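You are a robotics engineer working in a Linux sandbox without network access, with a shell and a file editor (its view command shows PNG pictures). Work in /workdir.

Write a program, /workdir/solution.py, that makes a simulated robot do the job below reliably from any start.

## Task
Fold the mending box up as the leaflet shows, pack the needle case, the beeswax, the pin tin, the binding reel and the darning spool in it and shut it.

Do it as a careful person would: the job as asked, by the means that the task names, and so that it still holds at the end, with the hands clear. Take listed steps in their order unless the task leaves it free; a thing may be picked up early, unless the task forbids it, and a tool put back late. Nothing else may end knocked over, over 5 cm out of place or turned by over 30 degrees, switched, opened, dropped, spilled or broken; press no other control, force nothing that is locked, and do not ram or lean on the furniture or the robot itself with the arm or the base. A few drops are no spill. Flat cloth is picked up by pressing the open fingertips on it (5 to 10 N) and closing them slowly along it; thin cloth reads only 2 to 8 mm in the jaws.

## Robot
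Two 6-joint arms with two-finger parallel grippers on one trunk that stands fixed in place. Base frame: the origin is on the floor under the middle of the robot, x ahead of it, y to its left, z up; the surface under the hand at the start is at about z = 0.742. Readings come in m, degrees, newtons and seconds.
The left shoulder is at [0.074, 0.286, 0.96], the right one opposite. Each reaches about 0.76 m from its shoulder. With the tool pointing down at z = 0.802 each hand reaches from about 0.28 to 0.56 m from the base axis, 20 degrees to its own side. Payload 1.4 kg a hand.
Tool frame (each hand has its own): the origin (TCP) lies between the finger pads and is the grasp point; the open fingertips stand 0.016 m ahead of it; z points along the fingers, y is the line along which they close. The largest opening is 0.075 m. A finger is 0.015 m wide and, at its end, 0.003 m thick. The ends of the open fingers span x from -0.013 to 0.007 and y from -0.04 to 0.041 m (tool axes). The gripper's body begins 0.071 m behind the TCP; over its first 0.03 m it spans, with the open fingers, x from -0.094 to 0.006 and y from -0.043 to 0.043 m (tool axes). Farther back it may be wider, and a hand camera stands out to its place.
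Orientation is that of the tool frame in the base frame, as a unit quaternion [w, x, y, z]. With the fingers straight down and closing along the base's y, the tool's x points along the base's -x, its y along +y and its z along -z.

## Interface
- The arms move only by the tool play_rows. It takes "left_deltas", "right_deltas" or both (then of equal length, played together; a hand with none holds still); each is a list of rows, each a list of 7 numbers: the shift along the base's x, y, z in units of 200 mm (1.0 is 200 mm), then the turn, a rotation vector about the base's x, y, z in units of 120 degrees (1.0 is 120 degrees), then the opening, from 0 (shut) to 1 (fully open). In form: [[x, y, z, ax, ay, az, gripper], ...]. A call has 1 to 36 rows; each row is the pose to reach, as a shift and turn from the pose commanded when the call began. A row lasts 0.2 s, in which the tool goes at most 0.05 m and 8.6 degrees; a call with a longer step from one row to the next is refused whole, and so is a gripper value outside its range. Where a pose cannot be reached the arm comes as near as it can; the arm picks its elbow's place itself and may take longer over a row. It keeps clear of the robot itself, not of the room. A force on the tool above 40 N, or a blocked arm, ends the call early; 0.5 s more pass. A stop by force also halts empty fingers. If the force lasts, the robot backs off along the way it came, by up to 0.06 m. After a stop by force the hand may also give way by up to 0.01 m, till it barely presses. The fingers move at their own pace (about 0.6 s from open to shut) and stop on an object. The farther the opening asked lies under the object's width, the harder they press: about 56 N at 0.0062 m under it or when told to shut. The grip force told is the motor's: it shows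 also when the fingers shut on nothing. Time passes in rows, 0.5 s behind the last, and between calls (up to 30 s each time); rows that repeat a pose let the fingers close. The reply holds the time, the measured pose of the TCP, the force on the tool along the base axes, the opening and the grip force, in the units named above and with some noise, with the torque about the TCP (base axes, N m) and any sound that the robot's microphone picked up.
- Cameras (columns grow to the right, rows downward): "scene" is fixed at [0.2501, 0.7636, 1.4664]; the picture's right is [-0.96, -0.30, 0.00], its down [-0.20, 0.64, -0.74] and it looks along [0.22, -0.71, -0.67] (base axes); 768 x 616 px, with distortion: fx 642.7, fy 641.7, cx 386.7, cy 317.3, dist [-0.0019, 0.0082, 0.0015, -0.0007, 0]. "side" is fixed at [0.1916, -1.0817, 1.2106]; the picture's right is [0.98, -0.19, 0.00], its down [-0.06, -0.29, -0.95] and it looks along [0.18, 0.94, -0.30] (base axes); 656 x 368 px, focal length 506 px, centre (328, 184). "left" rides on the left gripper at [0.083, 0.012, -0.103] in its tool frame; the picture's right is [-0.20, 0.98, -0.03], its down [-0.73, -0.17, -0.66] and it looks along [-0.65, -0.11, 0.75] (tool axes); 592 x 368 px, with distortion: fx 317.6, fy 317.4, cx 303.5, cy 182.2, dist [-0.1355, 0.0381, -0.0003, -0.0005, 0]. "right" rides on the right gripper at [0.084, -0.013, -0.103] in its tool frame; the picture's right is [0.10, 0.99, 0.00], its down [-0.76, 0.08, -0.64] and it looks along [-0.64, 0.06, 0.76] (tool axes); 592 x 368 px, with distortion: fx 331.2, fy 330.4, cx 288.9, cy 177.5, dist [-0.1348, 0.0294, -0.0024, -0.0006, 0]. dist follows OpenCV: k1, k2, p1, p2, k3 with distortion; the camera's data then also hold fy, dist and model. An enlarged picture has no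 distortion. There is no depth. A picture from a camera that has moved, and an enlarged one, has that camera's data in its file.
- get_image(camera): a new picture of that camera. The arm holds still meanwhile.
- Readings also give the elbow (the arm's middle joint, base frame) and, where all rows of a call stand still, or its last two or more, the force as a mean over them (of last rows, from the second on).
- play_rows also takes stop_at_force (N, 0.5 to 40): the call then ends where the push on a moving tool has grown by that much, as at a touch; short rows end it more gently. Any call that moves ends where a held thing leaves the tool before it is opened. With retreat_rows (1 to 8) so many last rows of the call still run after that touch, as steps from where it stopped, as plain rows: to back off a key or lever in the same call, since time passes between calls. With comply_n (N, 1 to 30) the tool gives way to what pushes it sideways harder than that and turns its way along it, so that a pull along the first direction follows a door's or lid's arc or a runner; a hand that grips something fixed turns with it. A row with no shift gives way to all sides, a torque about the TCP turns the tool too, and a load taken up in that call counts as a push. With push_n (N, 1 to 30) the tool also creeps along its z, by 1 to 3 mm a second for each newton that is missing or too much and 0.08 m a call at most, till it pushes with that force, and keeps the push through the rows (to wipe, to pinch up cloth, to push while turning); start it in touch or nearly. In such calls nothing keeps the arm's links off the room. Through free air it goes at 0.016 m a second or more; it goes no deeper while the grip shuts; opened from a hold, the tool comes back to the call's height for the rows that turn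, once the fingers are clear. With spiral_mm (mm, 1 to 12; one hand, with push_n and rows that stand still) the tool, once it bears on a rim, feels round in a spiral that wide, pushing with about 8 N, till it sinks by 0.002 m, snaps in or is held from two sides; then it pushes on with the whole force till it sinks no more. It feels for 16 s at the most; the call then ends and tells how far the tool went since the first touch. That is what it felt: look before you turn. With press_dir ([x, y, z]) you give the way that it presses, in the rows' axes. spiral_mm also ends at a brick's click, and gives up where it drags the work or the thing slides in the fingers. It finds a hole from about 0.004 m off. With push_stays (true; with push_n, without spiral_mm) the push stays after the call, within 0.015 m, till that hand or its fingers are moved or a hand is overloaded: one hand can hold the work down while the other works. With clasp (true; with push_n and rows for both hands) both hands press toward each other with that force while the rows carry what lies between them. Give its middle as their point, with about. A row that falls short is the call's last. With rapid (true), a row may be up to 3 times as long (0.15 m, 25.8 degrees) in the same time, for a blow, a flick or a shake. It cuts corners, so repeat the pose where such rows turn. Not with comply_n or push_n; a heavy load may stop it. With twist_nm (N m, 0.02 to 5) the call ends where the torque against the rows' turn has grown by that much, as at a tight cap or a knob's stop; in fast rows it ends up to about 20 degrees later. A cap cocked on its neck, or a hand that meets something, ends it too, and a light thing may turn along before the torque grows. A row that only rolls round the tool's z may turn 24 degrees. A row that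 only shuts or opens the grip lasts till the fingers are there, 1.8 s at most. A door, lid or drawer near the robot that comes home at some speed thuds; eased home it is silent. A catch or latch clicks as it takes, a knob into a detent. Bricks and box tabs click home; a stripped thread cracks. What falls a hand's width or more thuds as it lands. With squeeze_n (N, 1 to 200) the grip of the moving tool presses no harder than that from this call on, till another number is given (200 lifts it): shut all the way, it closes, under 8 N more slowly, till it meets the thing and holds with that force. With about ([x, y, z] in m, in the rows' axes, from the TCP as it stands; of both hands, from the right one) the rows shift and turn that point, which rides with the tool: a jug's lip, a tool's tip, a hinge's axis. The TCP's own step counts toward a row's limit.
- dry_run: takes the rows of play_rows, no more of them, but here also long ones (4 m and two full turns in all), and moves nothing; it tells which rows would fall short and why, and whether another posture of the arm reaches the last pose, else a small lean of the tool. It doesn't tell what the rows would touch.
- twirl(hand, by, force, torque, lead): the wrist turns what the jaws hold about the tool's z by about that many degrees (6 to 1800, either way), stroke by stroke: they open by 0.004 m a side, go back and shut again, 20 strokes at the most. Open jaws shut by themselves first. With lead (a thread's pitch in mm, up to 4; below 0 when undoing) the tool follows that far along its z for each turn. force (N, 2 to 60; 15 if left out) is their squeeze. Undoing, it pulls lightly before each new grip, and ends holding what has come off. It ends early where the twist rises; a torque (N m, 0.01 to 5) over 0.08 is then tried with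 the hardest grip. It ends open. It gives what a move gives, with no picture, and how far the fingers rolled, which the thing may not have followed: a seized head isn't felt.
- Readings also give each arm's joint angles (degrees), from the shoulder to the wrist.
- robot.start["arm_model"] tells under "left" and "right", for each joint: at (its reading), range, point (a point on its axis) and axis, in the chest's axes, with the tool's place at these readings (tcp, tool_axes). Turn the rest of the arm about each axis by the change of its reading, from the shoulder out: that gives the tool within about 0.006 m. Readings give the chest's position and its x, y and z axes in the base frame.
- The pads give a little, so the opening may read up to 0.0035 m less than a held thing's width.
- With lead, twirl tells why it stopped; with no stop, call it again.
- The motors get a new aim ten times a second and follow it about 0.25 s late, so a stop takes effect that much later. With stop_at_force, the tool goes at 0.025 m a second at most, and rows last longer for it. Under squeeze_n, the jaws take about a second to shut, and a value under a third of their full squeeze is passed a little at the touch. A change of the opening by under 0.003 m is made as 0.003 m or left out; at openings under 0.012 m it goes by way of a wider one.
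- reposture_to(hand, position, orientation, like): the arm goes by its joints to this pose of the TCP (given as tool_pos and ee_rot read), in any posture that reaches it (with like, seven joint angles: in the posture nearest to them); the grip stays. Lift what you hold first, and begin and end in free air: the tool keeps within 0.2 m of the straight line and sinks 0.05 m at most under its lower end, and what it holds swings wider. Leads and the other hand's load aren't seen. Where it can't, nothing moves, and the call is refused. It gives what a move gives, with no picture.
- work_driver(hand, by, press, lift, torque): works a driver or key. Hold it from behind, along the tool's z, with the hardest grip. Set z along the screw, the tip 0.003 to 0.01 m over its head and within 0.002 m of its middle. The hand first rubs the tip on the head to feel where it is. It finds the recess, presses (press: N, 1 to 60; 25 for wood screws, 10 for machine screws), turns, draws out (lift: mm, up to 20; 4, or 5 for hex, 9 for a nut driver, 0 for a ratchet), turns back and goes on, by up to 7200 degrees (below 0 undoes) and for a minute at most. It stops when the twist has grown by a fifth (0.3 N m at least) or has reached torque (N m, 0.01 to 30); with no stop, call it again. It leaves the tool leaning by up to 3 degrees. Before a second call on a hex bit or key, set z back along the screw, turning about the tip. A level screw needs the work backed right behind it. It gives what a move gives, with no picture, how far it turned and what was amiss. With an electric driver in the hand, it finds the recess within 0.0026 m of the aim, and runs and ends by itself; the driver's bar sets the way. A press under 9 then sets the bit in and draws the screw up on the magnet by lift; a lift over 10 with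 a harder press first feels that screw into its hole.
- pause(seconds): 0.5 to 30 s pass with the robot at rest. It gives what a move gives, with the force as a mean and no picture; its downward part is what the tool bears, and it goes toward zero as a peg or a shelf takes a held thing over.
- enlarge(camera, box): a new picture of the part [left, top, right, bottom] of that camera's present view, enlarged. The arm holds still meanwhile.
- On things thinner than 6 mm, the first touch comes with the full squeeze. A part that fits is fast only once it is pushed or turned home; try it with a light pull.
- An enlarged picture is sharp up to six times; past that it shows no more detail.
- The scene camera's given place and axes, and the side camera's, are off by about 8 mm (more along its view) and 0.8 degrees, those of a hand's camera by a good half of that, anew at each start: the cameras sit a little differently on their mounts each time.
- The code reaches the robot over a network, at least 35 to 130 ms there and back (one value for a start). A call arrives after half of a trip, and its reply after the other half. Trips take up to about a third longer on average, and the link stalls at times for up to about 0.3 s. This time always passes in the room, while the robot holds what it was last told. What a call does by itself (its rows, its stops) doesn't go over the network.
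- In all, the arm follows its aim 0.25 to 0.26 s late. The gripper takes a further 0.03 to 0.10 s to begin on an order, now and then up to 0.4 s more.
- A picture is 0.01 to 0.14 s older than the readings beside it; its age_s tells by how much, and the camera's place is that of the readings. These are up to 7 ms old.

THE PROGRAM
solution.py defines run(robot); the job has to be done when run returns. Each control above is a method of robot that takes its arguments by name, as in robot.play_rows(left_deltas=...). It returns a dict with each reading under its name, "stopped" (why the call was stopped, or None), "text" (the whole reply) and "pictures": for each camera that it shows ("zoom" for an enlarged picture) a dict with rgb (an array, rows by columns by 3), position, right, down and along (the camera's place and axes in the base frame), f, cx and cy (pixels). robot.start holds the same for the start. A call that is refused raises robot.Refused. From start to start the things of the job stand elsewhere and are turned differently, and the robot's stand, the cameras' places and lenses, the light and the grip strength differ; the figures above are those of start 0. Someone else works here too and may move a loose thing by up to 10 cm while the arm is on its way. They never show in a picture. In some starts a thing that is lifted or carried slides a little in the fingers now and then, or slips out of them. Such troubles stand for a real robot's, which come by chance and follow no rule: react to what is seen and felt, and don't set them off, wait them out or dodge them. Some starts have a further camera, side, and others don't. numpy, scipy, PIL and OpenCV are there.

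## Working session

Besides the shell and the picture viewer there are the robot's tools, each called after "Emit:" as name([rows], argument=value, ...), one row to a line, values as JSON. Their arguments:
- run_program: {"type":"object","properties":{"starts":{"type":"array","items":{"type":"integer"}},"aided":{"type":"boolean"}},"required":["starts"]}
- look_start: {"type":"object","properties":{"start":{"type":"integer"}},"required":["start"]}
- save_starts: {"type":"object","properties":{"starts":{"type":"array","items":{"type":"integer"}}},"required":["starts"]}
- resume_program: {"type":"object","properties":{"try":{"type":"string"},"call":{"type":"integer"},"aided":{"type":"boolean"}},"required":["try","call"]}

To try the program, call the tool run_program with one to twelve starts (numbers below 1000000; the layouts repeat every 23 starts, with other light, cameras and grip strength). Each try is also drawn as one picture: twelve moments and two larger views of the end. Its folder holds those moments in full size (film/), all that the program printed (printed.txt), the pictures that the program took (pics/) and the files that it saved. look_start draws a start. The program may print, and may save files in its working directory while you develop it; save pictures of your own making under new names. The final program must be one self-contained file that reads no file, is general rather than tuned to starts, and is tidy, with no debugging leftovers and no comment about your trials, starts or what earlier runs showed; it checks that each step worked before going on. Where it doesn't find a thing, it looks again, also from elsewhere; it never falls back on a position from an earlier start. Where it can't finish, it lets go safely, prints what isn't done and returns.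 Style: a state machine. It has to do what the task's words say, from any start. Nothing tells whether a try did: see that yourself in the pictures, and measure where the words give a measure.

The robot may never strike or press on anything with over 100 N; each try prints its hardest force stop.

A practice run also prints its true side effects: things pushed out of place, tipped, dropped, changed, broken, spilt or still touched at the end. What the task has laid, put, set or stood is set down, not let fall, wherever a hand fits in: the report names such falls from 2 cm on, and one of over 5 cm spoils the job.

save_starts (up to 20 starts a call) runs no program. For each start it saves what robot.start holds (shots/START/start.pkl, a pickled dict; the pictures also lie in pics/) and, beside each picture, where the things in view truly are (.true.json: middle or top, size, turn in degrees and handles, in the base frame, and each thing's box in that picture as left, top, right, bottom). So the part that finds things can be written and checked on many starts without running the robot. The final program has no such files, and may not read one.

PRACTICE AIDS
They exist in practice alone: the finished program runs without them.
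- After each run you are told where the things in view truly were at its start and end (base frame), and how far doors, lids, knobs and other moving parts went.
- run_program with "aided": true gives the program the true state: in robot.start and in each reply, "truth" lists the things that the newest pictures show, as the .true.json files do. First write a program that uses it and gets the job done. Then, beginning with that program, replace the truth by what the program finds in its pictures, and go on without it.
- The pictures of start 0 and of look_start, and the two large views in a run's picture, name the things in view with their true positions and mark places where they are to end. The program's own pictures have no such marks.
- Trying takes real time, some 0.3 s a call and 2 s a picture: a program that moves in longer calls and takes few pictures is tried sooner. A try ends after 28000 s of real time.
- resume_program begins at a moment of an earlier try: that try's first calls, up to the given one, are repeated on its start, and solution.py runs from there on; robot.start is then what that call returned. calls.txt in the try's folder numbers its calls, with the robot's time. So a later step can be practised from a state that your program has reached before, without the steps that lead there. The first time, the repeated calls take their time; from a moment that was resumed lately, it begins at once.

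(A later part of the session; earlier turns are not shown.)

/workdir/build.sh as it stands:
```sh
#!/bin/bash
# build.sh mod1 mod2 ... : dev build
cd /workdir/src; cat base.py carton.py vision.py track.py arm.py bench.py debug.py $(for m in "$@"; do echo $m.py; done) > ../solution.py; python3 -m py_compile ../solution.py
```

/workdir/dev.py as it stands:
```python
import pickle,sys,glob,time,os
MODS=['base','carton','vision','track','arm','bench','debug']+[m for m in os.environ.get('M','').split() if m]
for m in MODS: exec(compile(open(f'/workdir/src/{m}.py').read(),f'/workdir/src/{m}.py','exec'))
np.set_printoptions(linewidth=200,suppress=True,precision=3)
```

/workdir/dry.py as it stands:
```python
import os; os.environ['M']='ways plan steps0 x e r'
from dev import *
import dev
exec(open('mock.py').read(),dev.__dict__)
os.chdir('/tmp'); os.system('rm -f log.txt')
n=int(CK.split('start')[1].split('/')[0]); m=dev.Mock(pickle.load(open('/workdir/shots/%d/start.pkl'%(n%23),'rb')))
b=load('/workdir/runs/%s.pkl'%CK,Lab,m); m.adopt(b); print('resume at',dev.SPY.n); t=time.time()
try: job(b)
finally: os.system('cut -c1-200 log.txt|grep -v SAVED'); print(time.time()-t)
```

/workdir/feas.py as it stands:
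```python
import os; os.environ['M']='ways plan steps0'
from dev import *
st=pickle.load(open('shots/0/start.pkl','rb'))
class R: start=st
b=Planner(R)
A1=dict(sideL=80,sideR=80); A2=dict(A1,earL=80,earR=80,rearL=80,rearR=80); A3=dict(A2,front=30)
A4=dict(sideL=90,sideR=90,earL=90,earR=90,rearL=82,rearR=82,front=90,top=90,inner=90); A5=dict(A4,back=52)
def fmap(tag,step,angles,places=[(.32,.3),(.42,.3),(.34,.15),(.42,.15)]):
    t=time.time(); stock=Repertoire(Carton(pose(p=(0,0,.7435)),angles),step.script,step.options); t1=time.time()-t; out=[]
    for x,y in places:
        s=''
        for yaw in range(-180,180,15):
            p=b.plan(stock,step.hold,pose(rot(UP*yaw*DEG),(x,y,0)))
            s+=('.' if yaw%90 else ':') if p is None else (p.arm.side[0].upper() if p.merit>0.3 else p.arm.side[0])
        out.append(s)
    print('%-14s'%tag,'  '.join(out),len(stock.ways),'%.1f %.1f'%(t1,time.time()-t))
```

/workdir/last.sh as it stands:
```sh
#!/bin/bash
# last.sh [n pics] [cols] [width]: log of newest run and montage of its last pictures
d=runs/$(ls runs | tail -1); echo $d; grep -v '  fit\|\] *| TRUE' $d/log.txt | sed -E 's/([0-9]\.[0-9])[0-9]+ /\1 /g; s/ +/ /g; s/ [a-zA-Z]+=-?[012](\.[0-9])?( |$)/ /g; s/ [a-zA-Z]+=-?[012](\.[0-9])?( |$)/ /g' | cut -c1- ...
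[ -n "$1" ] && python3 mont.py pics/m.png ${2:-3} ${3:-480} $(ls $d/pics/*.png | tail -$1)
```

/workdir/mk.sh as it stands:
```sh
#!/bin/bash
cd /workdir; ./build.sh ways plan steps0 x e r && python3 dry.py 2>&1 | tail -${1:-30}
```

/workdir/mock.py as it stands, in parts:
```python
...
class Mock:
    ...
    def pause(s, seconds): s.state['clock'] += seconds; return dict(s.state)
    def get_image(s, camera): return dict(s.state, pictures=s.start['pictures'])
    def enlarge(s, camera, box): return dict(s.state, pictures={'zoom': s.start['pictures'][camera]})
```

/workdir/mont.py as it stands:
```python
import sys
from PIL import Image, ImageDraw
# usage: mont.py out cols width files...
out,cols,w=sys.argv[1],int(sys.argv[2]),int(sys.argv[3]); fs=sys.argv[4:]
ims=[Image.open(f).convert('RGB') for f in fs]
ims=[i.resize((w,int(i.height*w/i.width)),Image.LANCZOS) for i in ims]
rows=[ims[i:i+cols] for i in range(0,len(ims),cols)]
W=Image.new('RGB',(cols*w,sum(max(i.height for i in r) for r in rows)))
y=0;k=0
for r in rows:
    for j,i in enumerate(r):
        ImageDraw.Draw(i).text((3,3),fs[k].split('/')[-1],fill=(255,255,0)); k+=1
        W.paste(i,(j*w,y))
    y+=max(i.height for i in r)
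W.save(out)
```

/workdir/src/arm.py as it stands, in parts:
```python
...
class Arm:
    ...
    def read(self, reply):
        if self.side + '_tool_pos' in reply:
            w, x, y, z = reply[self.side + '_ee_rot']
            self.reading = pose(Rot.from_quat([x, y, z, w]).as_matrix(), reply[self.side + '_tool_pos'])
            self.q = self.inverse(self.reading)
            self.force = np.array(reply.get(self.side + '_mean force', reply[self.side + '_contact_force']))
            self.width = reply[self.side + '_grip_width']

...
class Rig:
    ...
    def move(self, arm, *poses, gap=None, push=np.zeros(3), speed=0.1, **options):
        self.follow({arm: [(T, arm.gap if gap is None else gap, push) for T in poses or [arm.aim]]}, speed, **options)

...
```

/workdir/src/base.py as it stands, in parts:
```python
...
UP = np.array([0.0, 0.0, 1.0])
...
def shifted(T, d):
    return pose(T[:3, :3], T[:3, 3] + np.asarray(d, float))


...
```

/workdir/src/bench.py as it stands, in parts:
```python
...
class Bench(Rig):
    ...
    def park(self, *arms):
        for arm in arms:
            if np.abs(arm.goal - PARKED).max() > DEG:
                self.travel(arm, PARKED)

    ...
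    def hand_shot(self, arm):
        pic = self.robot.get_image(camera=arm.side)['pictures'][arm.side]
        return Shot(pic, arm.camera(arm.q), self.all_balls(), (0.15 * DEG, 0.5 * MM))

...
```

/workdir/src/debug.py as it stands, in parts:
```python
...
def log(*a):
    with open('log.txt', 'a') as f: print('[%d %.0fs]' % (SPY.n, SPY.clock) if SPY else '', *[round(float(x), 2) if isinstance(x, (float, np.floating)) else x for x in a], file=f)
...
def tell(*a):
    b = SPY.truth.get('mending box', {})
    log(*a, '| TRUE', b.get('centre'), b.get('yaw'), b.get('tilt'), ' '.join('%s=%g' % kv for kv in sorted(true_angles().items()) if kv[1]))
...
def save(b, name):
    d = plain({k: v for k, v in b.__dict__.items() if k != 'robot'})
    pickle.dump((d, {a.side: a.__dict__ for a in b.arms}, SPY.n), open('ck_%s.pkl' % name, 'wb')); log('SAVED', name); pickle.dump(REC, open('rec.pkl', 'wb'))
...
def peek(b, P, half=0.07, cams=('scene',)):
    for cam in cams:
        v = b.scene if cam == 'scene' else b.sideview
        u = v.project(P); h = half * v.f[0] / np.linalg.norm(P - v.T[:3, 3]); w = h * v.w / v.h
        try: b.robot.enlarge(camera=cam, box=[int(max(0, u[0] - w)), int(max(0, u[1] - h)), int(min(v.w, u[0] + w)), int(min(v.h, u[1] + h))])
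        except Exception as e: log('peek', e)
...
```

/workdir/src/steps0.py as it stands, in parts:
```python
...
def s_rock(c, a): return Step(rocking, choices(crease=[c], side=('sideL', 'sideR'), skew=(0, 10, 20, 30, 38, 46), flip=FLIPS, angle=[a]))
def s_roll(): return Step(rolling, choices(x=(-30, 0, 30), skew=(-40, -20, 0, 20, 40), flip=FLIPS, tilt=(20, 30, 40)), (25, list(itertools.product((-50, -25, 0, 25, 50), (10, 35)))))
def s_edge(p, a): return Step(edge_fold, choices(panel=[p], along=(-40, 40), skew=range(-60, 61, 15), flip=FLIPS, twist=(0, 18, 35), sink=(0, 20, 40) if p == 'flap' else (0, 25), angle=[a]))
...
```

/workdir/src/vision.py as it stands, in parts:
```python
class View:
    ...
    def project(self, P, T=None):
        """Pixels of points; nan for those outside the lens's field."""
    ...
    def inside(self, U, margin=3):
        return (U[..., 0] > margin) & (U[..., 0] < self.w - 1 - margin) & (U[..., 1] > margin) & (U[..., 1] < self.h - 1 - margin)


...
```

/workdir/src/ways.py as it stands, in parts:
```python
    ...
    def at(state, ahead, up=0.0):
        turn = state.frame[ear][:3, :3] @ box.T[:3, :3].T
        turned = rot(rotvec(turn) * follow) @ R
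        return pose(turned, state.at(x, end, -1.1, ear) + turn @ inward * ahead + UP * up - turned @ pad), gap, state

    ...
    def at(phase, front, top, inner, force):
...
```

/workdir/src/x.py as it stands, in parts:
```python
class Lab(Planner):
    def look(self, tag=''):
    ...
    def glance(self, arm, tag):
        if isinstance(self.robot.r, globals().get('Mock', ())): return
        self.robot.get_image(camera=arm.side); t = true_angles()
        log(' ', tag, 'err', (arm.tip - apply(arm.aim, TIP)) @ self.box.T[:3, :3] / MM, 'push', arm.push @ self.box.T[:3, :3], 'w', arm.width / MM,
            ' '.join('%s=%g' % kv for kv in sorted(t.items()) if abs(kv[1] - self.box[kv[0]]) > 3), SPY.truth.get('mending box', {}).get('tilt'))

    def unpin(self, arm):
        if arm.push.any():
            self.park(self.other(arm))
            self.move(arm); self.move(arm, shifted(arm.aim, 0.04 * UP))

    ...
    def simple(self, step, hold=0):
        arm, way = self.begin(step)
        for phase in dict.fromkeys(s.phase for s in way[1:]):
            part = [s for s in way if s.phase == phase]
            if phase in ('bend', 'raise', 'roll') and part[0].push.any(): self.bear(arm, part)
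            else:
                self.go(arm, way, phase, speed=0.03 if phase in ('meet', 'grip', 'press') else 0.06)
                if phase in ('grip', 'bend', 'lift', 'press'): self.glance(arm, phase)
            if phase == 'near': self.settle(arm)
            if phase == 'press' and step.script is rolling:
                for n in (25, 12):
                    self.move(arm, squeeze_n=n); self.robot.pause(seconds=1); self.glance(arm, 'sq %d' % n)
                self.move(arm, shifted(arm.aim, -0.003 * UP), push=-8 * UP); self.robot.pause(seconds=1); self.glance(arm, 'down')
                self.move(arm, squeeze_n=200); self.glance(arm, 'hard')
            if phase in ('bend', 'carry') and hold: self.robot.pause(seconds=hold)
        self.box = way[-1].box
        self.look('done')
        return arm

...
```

```bash
cd /workdir && cat > src/e.py <<'E'

CK = '034_start18/ck_roll'
def job(b):
    r = b.robot
    for i in range(3):
        r.pause(seconds=4); r.get_image(camera='left'); tell('t')
    for arm in b.arms:
        s = b.hand_shot(arm)
        for x in (-50, 50):
            u = s.project(b.box.at(x, -68, 2)); log(arm.side, u)
            if s.inside(u, 40): r.enlarge(camera=arm.side, box=[int(max(0, u[0] - 60)), int(u[1] - 37), int(min(592, u[0] + 60)), int(u[1] + 37)])
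    b.park(b.right); peek(b, b.box.at(0, -68, 2), 0.08); tell('parked')
    b.unpin(b.left); r.get_image(camera='left'); tell('unpinned')
E
./mk.sh 3 | cut -c1-150
```

```text
[470 21s] unpinned | TRUE None None None 
resume at 455
0.2394120693206787
```

Emit:
resume_program(try="034_start18", call=455, aided=true)

```text
start 18: the program ran to its end; ended at 723 s after 15 calls; force stops 0; side effects: none; picture: runs/035_start18/film.png
truly, at the start (base frame, m): mending box middle [0.409, 0.192, 0.742], turned -49.0 degrees; needle case middle [0.517, -0.211, 0.759], turned -22.0 degrees; mending box inside top [0.41, 0.193, 0.743], turned -49.0 degrees; beeswax middle [0.515, -0.129, 0.759], turned 44.0 degrees; pin tin middle [0.575, -0.125, 0.76], turned -82.0 degrees; binding reel middle [0.665, -0.204, 0.76], turned 62.0 degrees; darning spool middle [0.608, -0.204, 0.763], turned -128.0 degrees; mending box wall top middle [0.316, 0.111, 0.742], turned to -0.0 degrees (shut 90.0, open 0.0); mending box inner wall middle [0.298, 0.095, 0.742], turned to 0.0 degrees (shut 90.0, open 0.0); mending box front wall middle [0.335, 0.127, 0.742], turned to -0.0 degrees (shut 90.0, open 0.0); mending box right front ear middle [0.408, 0.041, 0.742], turned to -0.0 degrees (shut 90.0, open 0.0); mending box left front ear middle [0.259, 0.211, 0.742], turned to -0.0 degrees (shut 90.0, open 0.0); mending box right side middle [0.483, 0.106, 0.742], turned to 0.0 degrees (shut 90.0, open 0.0); mending box left side middle [0.335, 0.277, 0.742], turned to 0.0 degrees (shut 90.0, open 0.0); mending box back wall middle [0.483, 0.256, 0.742], turned to -0.0 degrees (shut 90.0, open 0.0); mending box right back ear middle [0.557, 0.171, 0.742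], turned to 0.0 degrees (shut 90.0, open 0.0)
truly, at the end (base frame, m): mending box middle [0.418, 0.198, 0.742], turned 2.0 degrees; needle case middle [0.517, -0.211, 0.759], turned -22.0 degrees; mending box inside top [0.418, 0.2, 0.744], turned 2.0 degrees; beeswax middle [0.515, -0.129, 0.759], turned 44.0 degrees; pin tin middle [0.575, -0.125, 0.76], turned -82.0 degrees; binding reel middle [0.665, -0.204, 0.76], turned 62.0 degrees; darning spool middle [0.608, -0.204, 0.763], turned -128.0 degrees; mending box right back ear middle [0.484, 0.273, 0.765], turned to 92.4 degrees (shut 90.0, open 0.0); mending box back wall middle [0.414, 0.297, 0.742], turned to 0.0 degrees (shut 90.0, open 0.0); mending box right side middle [0.511, 0.202, 0.764], turned to 85.6 degrees (shut 90.0, open 0.0); mending box left back ear middle [0.347, 0.269, 0.765], turned to 90.4 degrees (shut 90.0, open 0.0); mending box inner wall middle [0.421, 0.118, 0.786], turned to 63.3 degrees (shut 90.0, open 0.0); mending box left side middle [0.325, 0.195, 0.764], turned to 86.8 degrees (shut 90.0, open 0.0); mending box right front ear middle [0.487, 0.127, 0.766], turned to 87.5 degrees (shut 90.0, open 0.0); mending box front wall middle [0.422, 0.109, 0.759], turned to 52.2 degrees (shut 90.0, open 0.0); mending box wall top middle [0.422, 0.096, 0.779], turned to 53.8 degrees (shut 90.0, open 0.0)
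truly, parts that move: mending box wall top turns from 90 (shut) to 0 (open) degrees: -0 at the start, -0 to 98.5 on the way, 53.8 at the end; mending box inner wall turns from 90 (shut) to 0 (open) degrees: 0 at the start, 0 to 108.9 on the way, 63.3 at the end; mending box front wall turns from 90 (shut) to 0 (open) degrees: -0 at the start, -0 to 90.7 on the way, 52.2 at the end; mending box right front ear turns from 90 (shut) to 0 (open) degrees: -0 at the start, -0 to 95.3 on the way, 87.5 at the end; mending box left front ear turns from 90 (shut) to 0 (open) degrees: -0 at the start, -0 to 93.6 on the way, 87.1 at the end; mending box right side turns from 90 (shut) to 0 (open) degrees: 0 at the start, 0 to 90.4 on the way, 85.6 at the end; mending box left side turns from 90 (shut) to 0 (open) degrees: 0 at the start, 0 to 88.2 on the way, 86.8 at the end; mending box back wall turns from 90 (shut) to 0 (open) degrees: -0 at the start, -0 to -0 on the way, 0 at the end
```

```bash
cd /workdir && N=22 ./last.sh 9 3 600 | cut -c1-170
```

```text
runs/035_start18
[457 703s] t | TRUE [0.418, 0.198, 0.742] 2.0 0 earL=89.6 front=89.7 inner=107.9 rearL=90.4 rearR=92.4 sideL=88.2 sideR=88.1 top=69.9
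[459 708s] t | TRUE [0.418, 0.198, 0.742] 2.0 0 earL=89.6 front=89.6 inner=107.6 rearL=90.4 rearR=92.4 sideL=88.2 sideR=88.1 top=69.9
[461 713s] t | TRUE [0.418, 0.198, 0.742] 2.0 0 earL=89.6 front=89.6 inner=107.4 rearL=90.4 rearR=92.4 sideL=88.1 sideR=88.1 top=70
[462 713s] left [ -7.6 -90.66]
[462 713s] left [ 27.8 118.16]
[463 713s] right [340.7 51.96]
[464 713s] right [321.8 129.93]
[467 719s] parked | TRUE [0.418, 0.198, 0.742] 2.0 0 earR=89.5 front=89.6 inner=107.1 rearL=90.4 rearR=92.4 sideL=88.1 sideR=88.1 top=70
[470 723s] unpinned | TRUE [0.418, 0.198, 0.742] 2.0 0 earR=87.5 front=52.2 inner=63.3 rearL=90.4 rearR=92.4 sideL=86.8 sideR=85.6 top=53.8
```

View /workdir/pics/m.png

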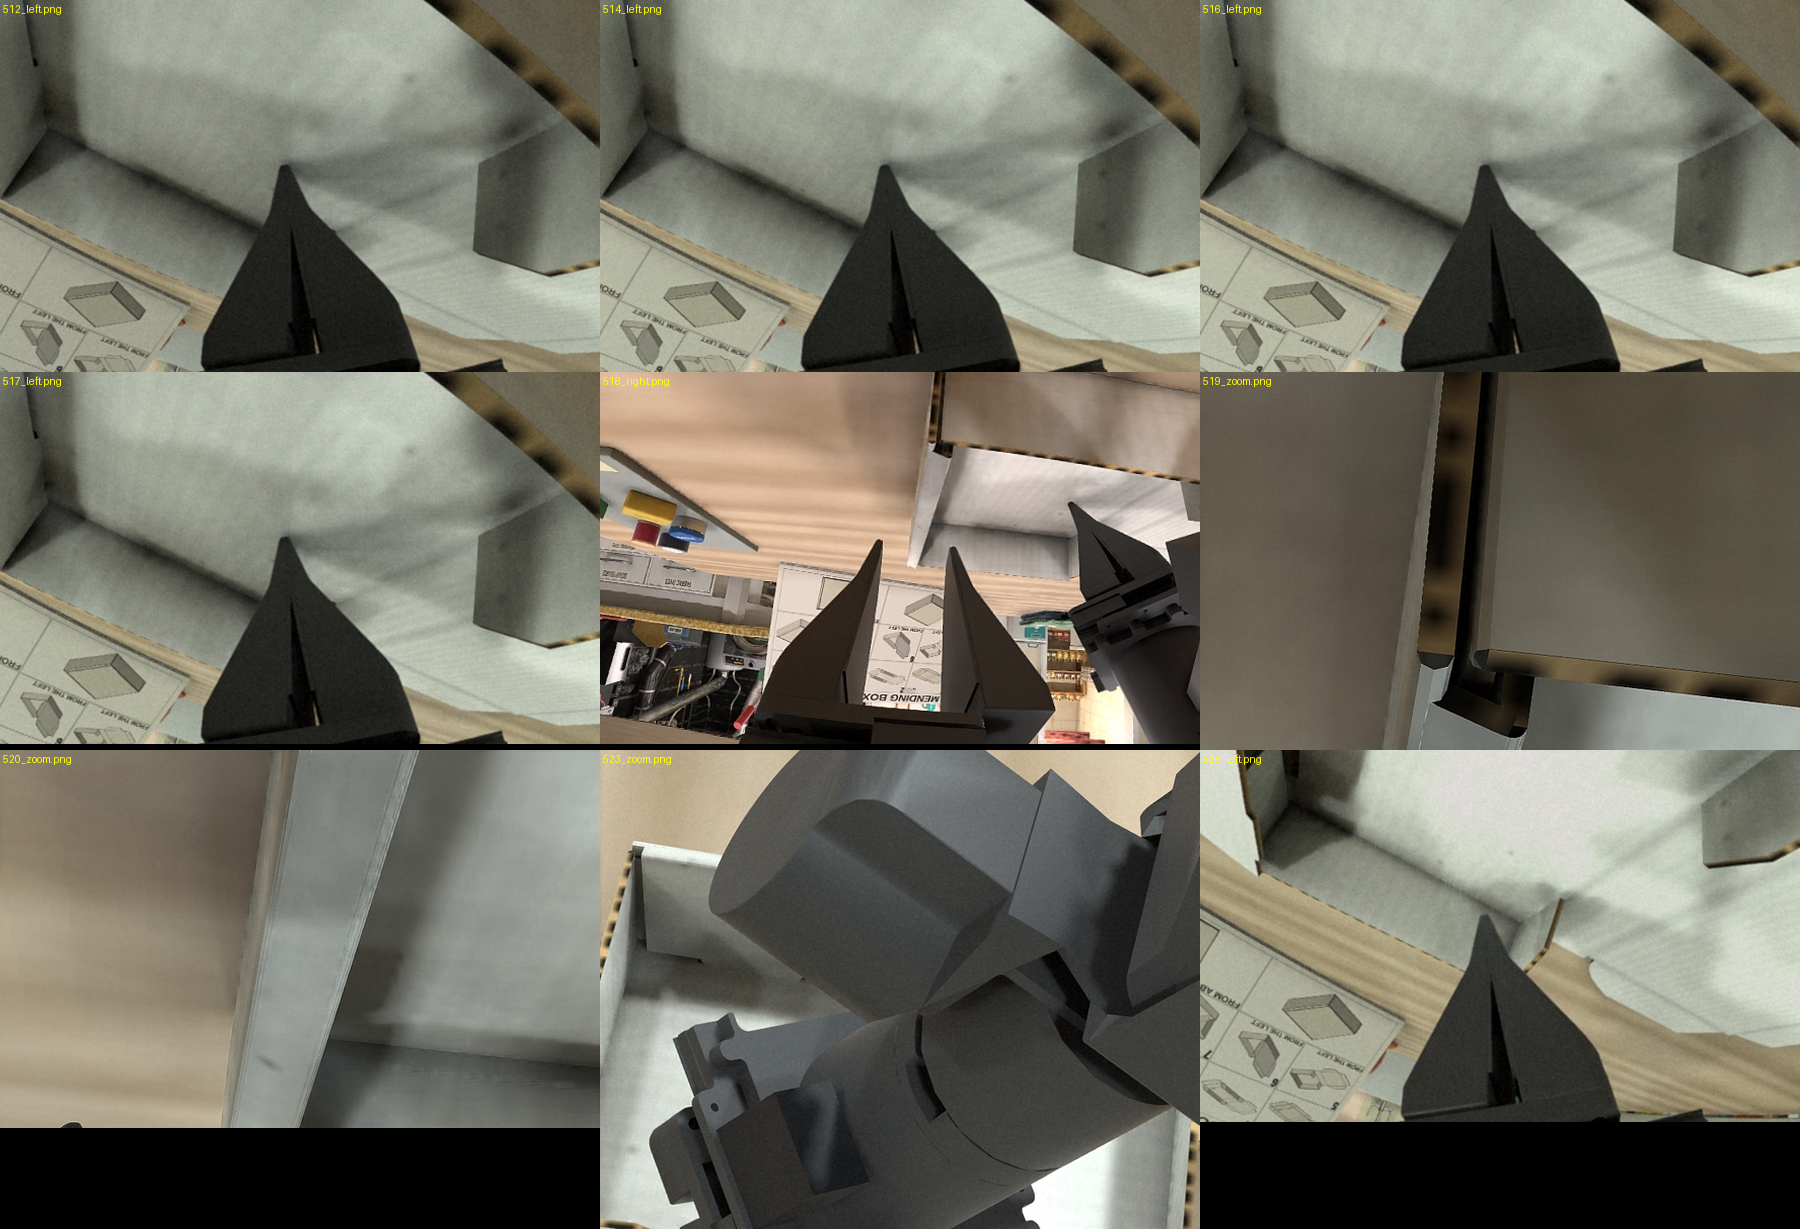

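```bash
cd /workdir && python3 - <<'E'
s=open('src/x.py').read()
a=s.index("                for n in (25, 12):"); b=s.index("            if phase in ('bend', 'carry') and hold")
s=s[:a]+"""                self.move(arm, squeeze_n=10); self.glance(arm, 'sq')
                for n in (10, 16, 22):
                    self.move(arm, shifted(arm.aim, -0.001 * UP), push=-n * UP); self.robot.pause(seconds=1); self.glance(arm, 'down')
                self.move(arm); self.glance(arm, 'rest'); self.move(arm, gap=0.014, speed=0.003); self.glance(arm, 'loose'); self.move(arm, squeeze_n=200)
"""+s[b:]
open('src/x.py','w').write(s)
E
cat > src/e.py <<'E'

CK = '032_start18/ck_square'
def job(b):
    b.simple(s_roll()); b.unpin(b.left); b.look('unpinned'); save(b, 'roll')
    b.simple(s_rock('back', 90), 10); save(b, 'back')
E
./mk.sh 3 | cut -c1-150
```

```text
[440 65s] == rocking left {'crease': 'back', 'side': 'sideL', 'skew': 46, 'flip': -1, 'angle': 90} 0.53 None
resume at 397
1.7109394073486328
```

Emit:
resume_program(try="032_start18", call=397, aided=true)

```text
start 18: the program ran to its end; ended at 767 s after 96 calls; force stops 0; side effects: none; picture: runs/036_start18/film.png
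truly, at the start (base frame, m): mending box middle [0.409, 0.192, 0.742], turned -49.0 degrees; needle case middle [0.517, -0.211, 0.759], turned -22.0 degrees; mending box inside top [0.41, 0.193, 0.743], turned -49.0 degrees; beeswax middle [0.515, -0.129, 0.759], turned 44.0 degrees; pin tin middle [0.575, -0.125, 0.76], turned -82.0 degrees; binding reel middle [0.665, -0.204, 0.76], turned 62.0 degrees; darning spool middle [0.608, -0.204, 0.763], turned -128.0 degrees; mending box wall top middle [0.316, 0.111, 0.742], turned to -0.0 degrees (shut 90.0, open 0.0); mending box inner wall middle [0.298, 0.095, 0.742], turned to 0.0 degrees (shut 90.0, open 0.0); mending box front wall middle [0.335, 0.127, 0.742], turned to -0.0 degrees (shut 90.0, open 0.0); mending box right front ear middle [0.408, 0.041, 0.742], turned to -0.0 degrees (shut 90.0, open 0.0); mending box left front ear middle [0.259, 0.211, 0.742], turned to -0.0 degrees (shut 90.0, open 0.0); mending box right side middle [0.483, 0.106, 0.742], turned to 0.0 degrees (shut 90.0, open 0.0); mending box left side middle [0.335, 0.277, 0.742], turned to 0.0 degrees (shut 90.0, open 0.0); mending box back wall middle [0.483, 0.256, 0.742], turned to -0.0 degrees (shut 90.0, open 0.0); mending box right back ear middle [0.557, 0.171, 0.742], turned to 0.0 degrees (shut 90.0, open 0.0)
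truly, at the end (base frame, m): mending box middle [0.373, 0.25, 0.742], turned -19.0 degrees; needle case middle [0.517, -0.211, 0.759], turned -22.0 degrees; mending box inside top [0.373, 0.252, 0.743], turned -19.0 degrees; beeswax middle [0.515, -0.129, 0.759], turned 44.0 degrees; pin tin middle [0.575, -0.125, 0.76], turned -82.0 degrees; binding reel middle [0.665, -0.204, 0.76], turned 62.0 degrees; darning spool middle [0.608, -0.204, 0.763], turned -128.0 degrees; mending box left side middle [0.286, 0.28, 0.764], turned to 89.0 degrees (shut 90.0, open 0.0); mending box left front ear middle [0.288, 0.202, 0.764], turned to 89.5 degrees (shut 90.0, open 0.0); mending box left back ear middle [0.333, 0.341, 0.764], turned to 89.7 degrees (shut 90.0, open 0.0); mending box wall top middle [0.349, 0.181, 0.786], turned to 80.8 degrees (shut 90.0, open 0.0); mending box inner wall middle [0.35, 0.184, 0.765], turned to 98.1 degrees (shut 90.0, open 0.0); mending box front wall middle [0.348, 0.178, 0.764], turned to 89.4 degrees (shut 90.0, open 0.0); mending box back wall middle [0.403, 0.339, 0.755], turned to 37.2 degrees (shut 90.0, open 0.0); mending box left lid wing middle [0.33, 0.445, 0.813], turned to 0.4 degrees (shut 90.0, open 0.0); mending box right front ear middle [0.411, 0.16, 0.764], turned to 89.5 degrees (shut 90.0, open 0.0)
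truly, parts that move: mending box wall top turns from 90 (shut) to 0 (open) degrees: -0 at the start, -0 to 98.1 on the way, 80.8 at the end; mending box inner wall turns from 90 (shut) to 0 (open) degrees: 0 at the start, 0 to 109.8 on the way, 98.1 at the end; mending box front wall turns from 90 (shut) to 0 (open) degrees: -0 at the start, -0 to 90.7 on the way, 89.4 at the end; mending box right front ear turns from 90 (shut) to 0 (open) degrees: -0 at the start, -0 to 95.5 on the way, 89.5 at the end; mending box left front ear turns from 90 (shut) to 0 (open) degrees: -0 at the start, -0 to 93.6 on the way, 89.5 at the end; mending box right side turns from 90 (shut) to 0 (open) degrees: 0 at the start, 0 to 90.2 on the way, 88.6 at the end; mending box left side turns from 90 (shut) to 0 (open) degrees: 0 at the start, 0 to 89 on the way, 89 at the end; mending box back wall turns from 90 (shut) to 0 (open) degrees: -0 at the start, -0.7 to 82.6 on the way, 37.2 at the end
```

```bash
cd /workdir && N=22 ./last.sh 8 4 450 | cut -c1-170
```

```text
runs/036_start18
[437 681s] roll 244 err [-3.1 4.6 -7.46] push [ 0. 0. -6.35] w 29.3 front=89.2 inner=55 sideR=90.2 top=97.5 0
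[439 683s] roll 256 err [-2.4 5.7 -5.89] push [ 0. 0. -4.63] w 23.6 front=88.8 inner=60.3 sideR=90.2 top=97 0
[441 684s] press err [-0.3 -0.0 -3.28] push [0. 0. 0.] w 8.4 front=89.9 inner=109.8 top=70.4 0
[443 685s] sq err [-2.1 0.8 -4.19] push [0. 0. 0.] w 9.1 front=89.9 inner=109.7 top=70.4 0
[446 689s] down err [-5.4 0.8 -7.32] push [ 0. 0. -10.] w 9.1 front=89.9 inner=109.2 top=70.9 0
[449 692s] down err [-6.2 -0.1 -8.42] push [ 0. 0. -16.] w 9.1 front=89.7 inner=105.1 top=75.3 0
[450 693s] REPLY ['heard: click, click']
[452 695s] down err [-10.7 -1.8 -18.23] push [ 0. 0. -22.] w 9.1 front=89.5 inner=99.2 sideR=88.6 top=81.3 0
[454 698s] rest err [-4.1 0.7 -9.13] push [0. 0. 0.] w 9.1 front=89.5 inner=99.2 sideR=88.6 top=81.3 0
[456 702s] loose err [-1.8 -0.6 -3.34] push [0. 0. 0.] w 13.7 front=89.4 inner=98 sideR=88.6 top=80.9 0
[460 706s] done | TRUE [0.418, 0.198, 0.742] 2.0 0 earL=89.5 front=89.4 inner=98 rearL=90.4 rearR=92.4 sideL=88.6 sideR=88.6 top=80.9
[464 716s] unpinned | TRUE [0.418, 0.198, 0.742] 2.0 0 earR=89.5 front=89.4 inner=98 rearL=90.4 rearR=92.4 sideL=88.6 sideR=88.6 top=80.9
[464 716s] SAVED roll
[464 716s] relocate 0.3 0.2 -20
[464 716s] == carrying left {'panel': 'front', 'along': -40, 'twist': 0, 'skew': 0, 'flip': 1} 1.0 None
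[474 728s] grip err [1.6 0.9 0.43] push [0. 0. 0.] w 8.7 1
[478 734s] done | TRUE [0.374, 0.25, 0.742] -19.0 0 earL=89.5 earR=89.5 front=89.4 inner=98.1 rearL=90.4 rearR=92.4 sideL=88.6 sideR=88.6 top=80.8
[478 734s] == rocking left {'crease': 'back', 'side': 'sideL', 'skew': 38, 'flip': -1, 'angle': 90} 0.6 None
[486 745s] grip err [-0.3 0.8 -0.17] push [0. 0. 0.] w 2.3 0
[488 749s] bend err [2.6 2. 2.88] push [0. 0. 0.] w 2.3 back=82.6 lid=7.3 90
[493 767s] done | TRUE [0.373, 0.25, 0.742] -19.0 0 back=37.2 earL=89.5 earR=89.5 front=89.4 inner=98.1 rearL=89.7 sideL=89 top=80.8 
[493 767s] SAVED back
```

```bash
cd /workdir
cat > t2.py <<'E'
from feas import *
A=dict(A4,back=37,rearL=90,rearR=90)
for w in ('wingL','wingR'):
    fmap(w+' 100',s_edge(w,100),A); fmap(w+' 155',s_edge(w,155),dict(A,**{w:48}))
fmap('flap 108',s_edge('flap',108),dict(A,wingL=92,wingR=92))
fmap('flap 75',s_edge('flap',75),dict(A,wingL=92,wingR=92))
E
python3 t2.py
```

```text
wingL 100      :.....LLLLLL:.....:..RRR  :.....:LLLLLL....lLLRRR.  :...lLLLLLL.:.....:.RRRR  :....lLLLLLL:....rRRRRR. 216 0.9 4.1
wingL 155      LLLLLLLLl...:.....:.....  :lLLLLL.....:....Llll...  LLLLLL:.....:.....:....l  llLLLl:.....:..Lll:..... 216 0.9 3.1
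wingR 100      :.RLLLL.....:...l.:.....  LLLLLL:.....:...lLll....  :RRLRRRR....:.lLL.:.....  RLLLL.:.....:..LLLLl.... 216 0.9 4.4
wingR 155      :...lLLLLLLLL.....:.....  :.....LLLlll:...lllL....  :..lLLLLLLLl:..l..:.....  :....lllll..:...llL..... 216 0.9 2.9
flap 108       LRRRR.:..lLLLLLL..:...LL  LRRR..:...lLLLLLL.:.LLLL  RRRRR.:.lLLLLLL...:..RRR  RRRR..:..LLLLLLL..:.LLLR 324 1.3 6.4
flap 75        RRRRR.:..lLLLLLL..:..RLR  RRRR..:...LLLLLLL.:rLLRR  RRRRRR:.LLLLLLLl..:..RRR  RRRRR.:..LLLLLLLl.:rLRRR 324 1.3 7.2
```

```bash
cd /workdir && ls && wc -l src/*.py && cat mk.sh build.sh last.sh
```

```text
__pycache__
ba.py
build.sh
dev.py
dry.py
feas.py
flat.py
kfit.py
kfit2.py
kfit3.py
kp.py
last.sh
mk.sh
mock.py
mont.py
old
pics
plot.py
rect.py
runs
shots
solution.py
src
start0
t1.py
t2.py
top.py
tr.py
why.py
  257 src/arm.py
   84 src/base.py
  209 src/bench.py
  115 src/carton.py
   59 src/debug.py
    5 src/e.py
   94 src/plan.py
    6 src/r.py
   14 src/steps0.py
  145 src/track.py
   43 src/vision.py
  219 src/ways.py
   87 src/x.py
 1337 total
#!/bin/bash
cd /workdir; ./build.sh ways plan steps0 x e r && python3 dry.py 2>&1 | tail -${1:-30}
#!/bin/bash
# build.sh mod1 mod2 ... : dev build
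cd /workdir/src; cat base.py carton.py vision.py track.py arm.py bench.py debug.py $(for m in "$@"; do echo $m.py; done) > ../solution.py; python3 -m py_compile ../solution.py
#!/bin/bash
# last.sh [n pics] [cols] [width]: log of newest run and montage of its last pictures
d=runs/$(ls runs | tail -1); echo $d; grep -v '  fit\|\] *| TRUE' $d/log.txt | sed -E 's/([0-9]\.[0-9])[0-9]+ /\1 /g; s/ +/ /g; s/ [a-zA-Z]+=-?[012](\.[0-9])?( |$)/ /g; s/ [a-zA-Z]+=-?[012](\.[0-9])?( |$)/ /g' | cut -c1-220 | tail -${N:-70}; tail -5 $d/printed.txt
[ -n "$1" ] && python3 mont.py pics/m.png ${2:-3} ${3:-480} $(ls $d/pics/*.png | tail -$1)
```

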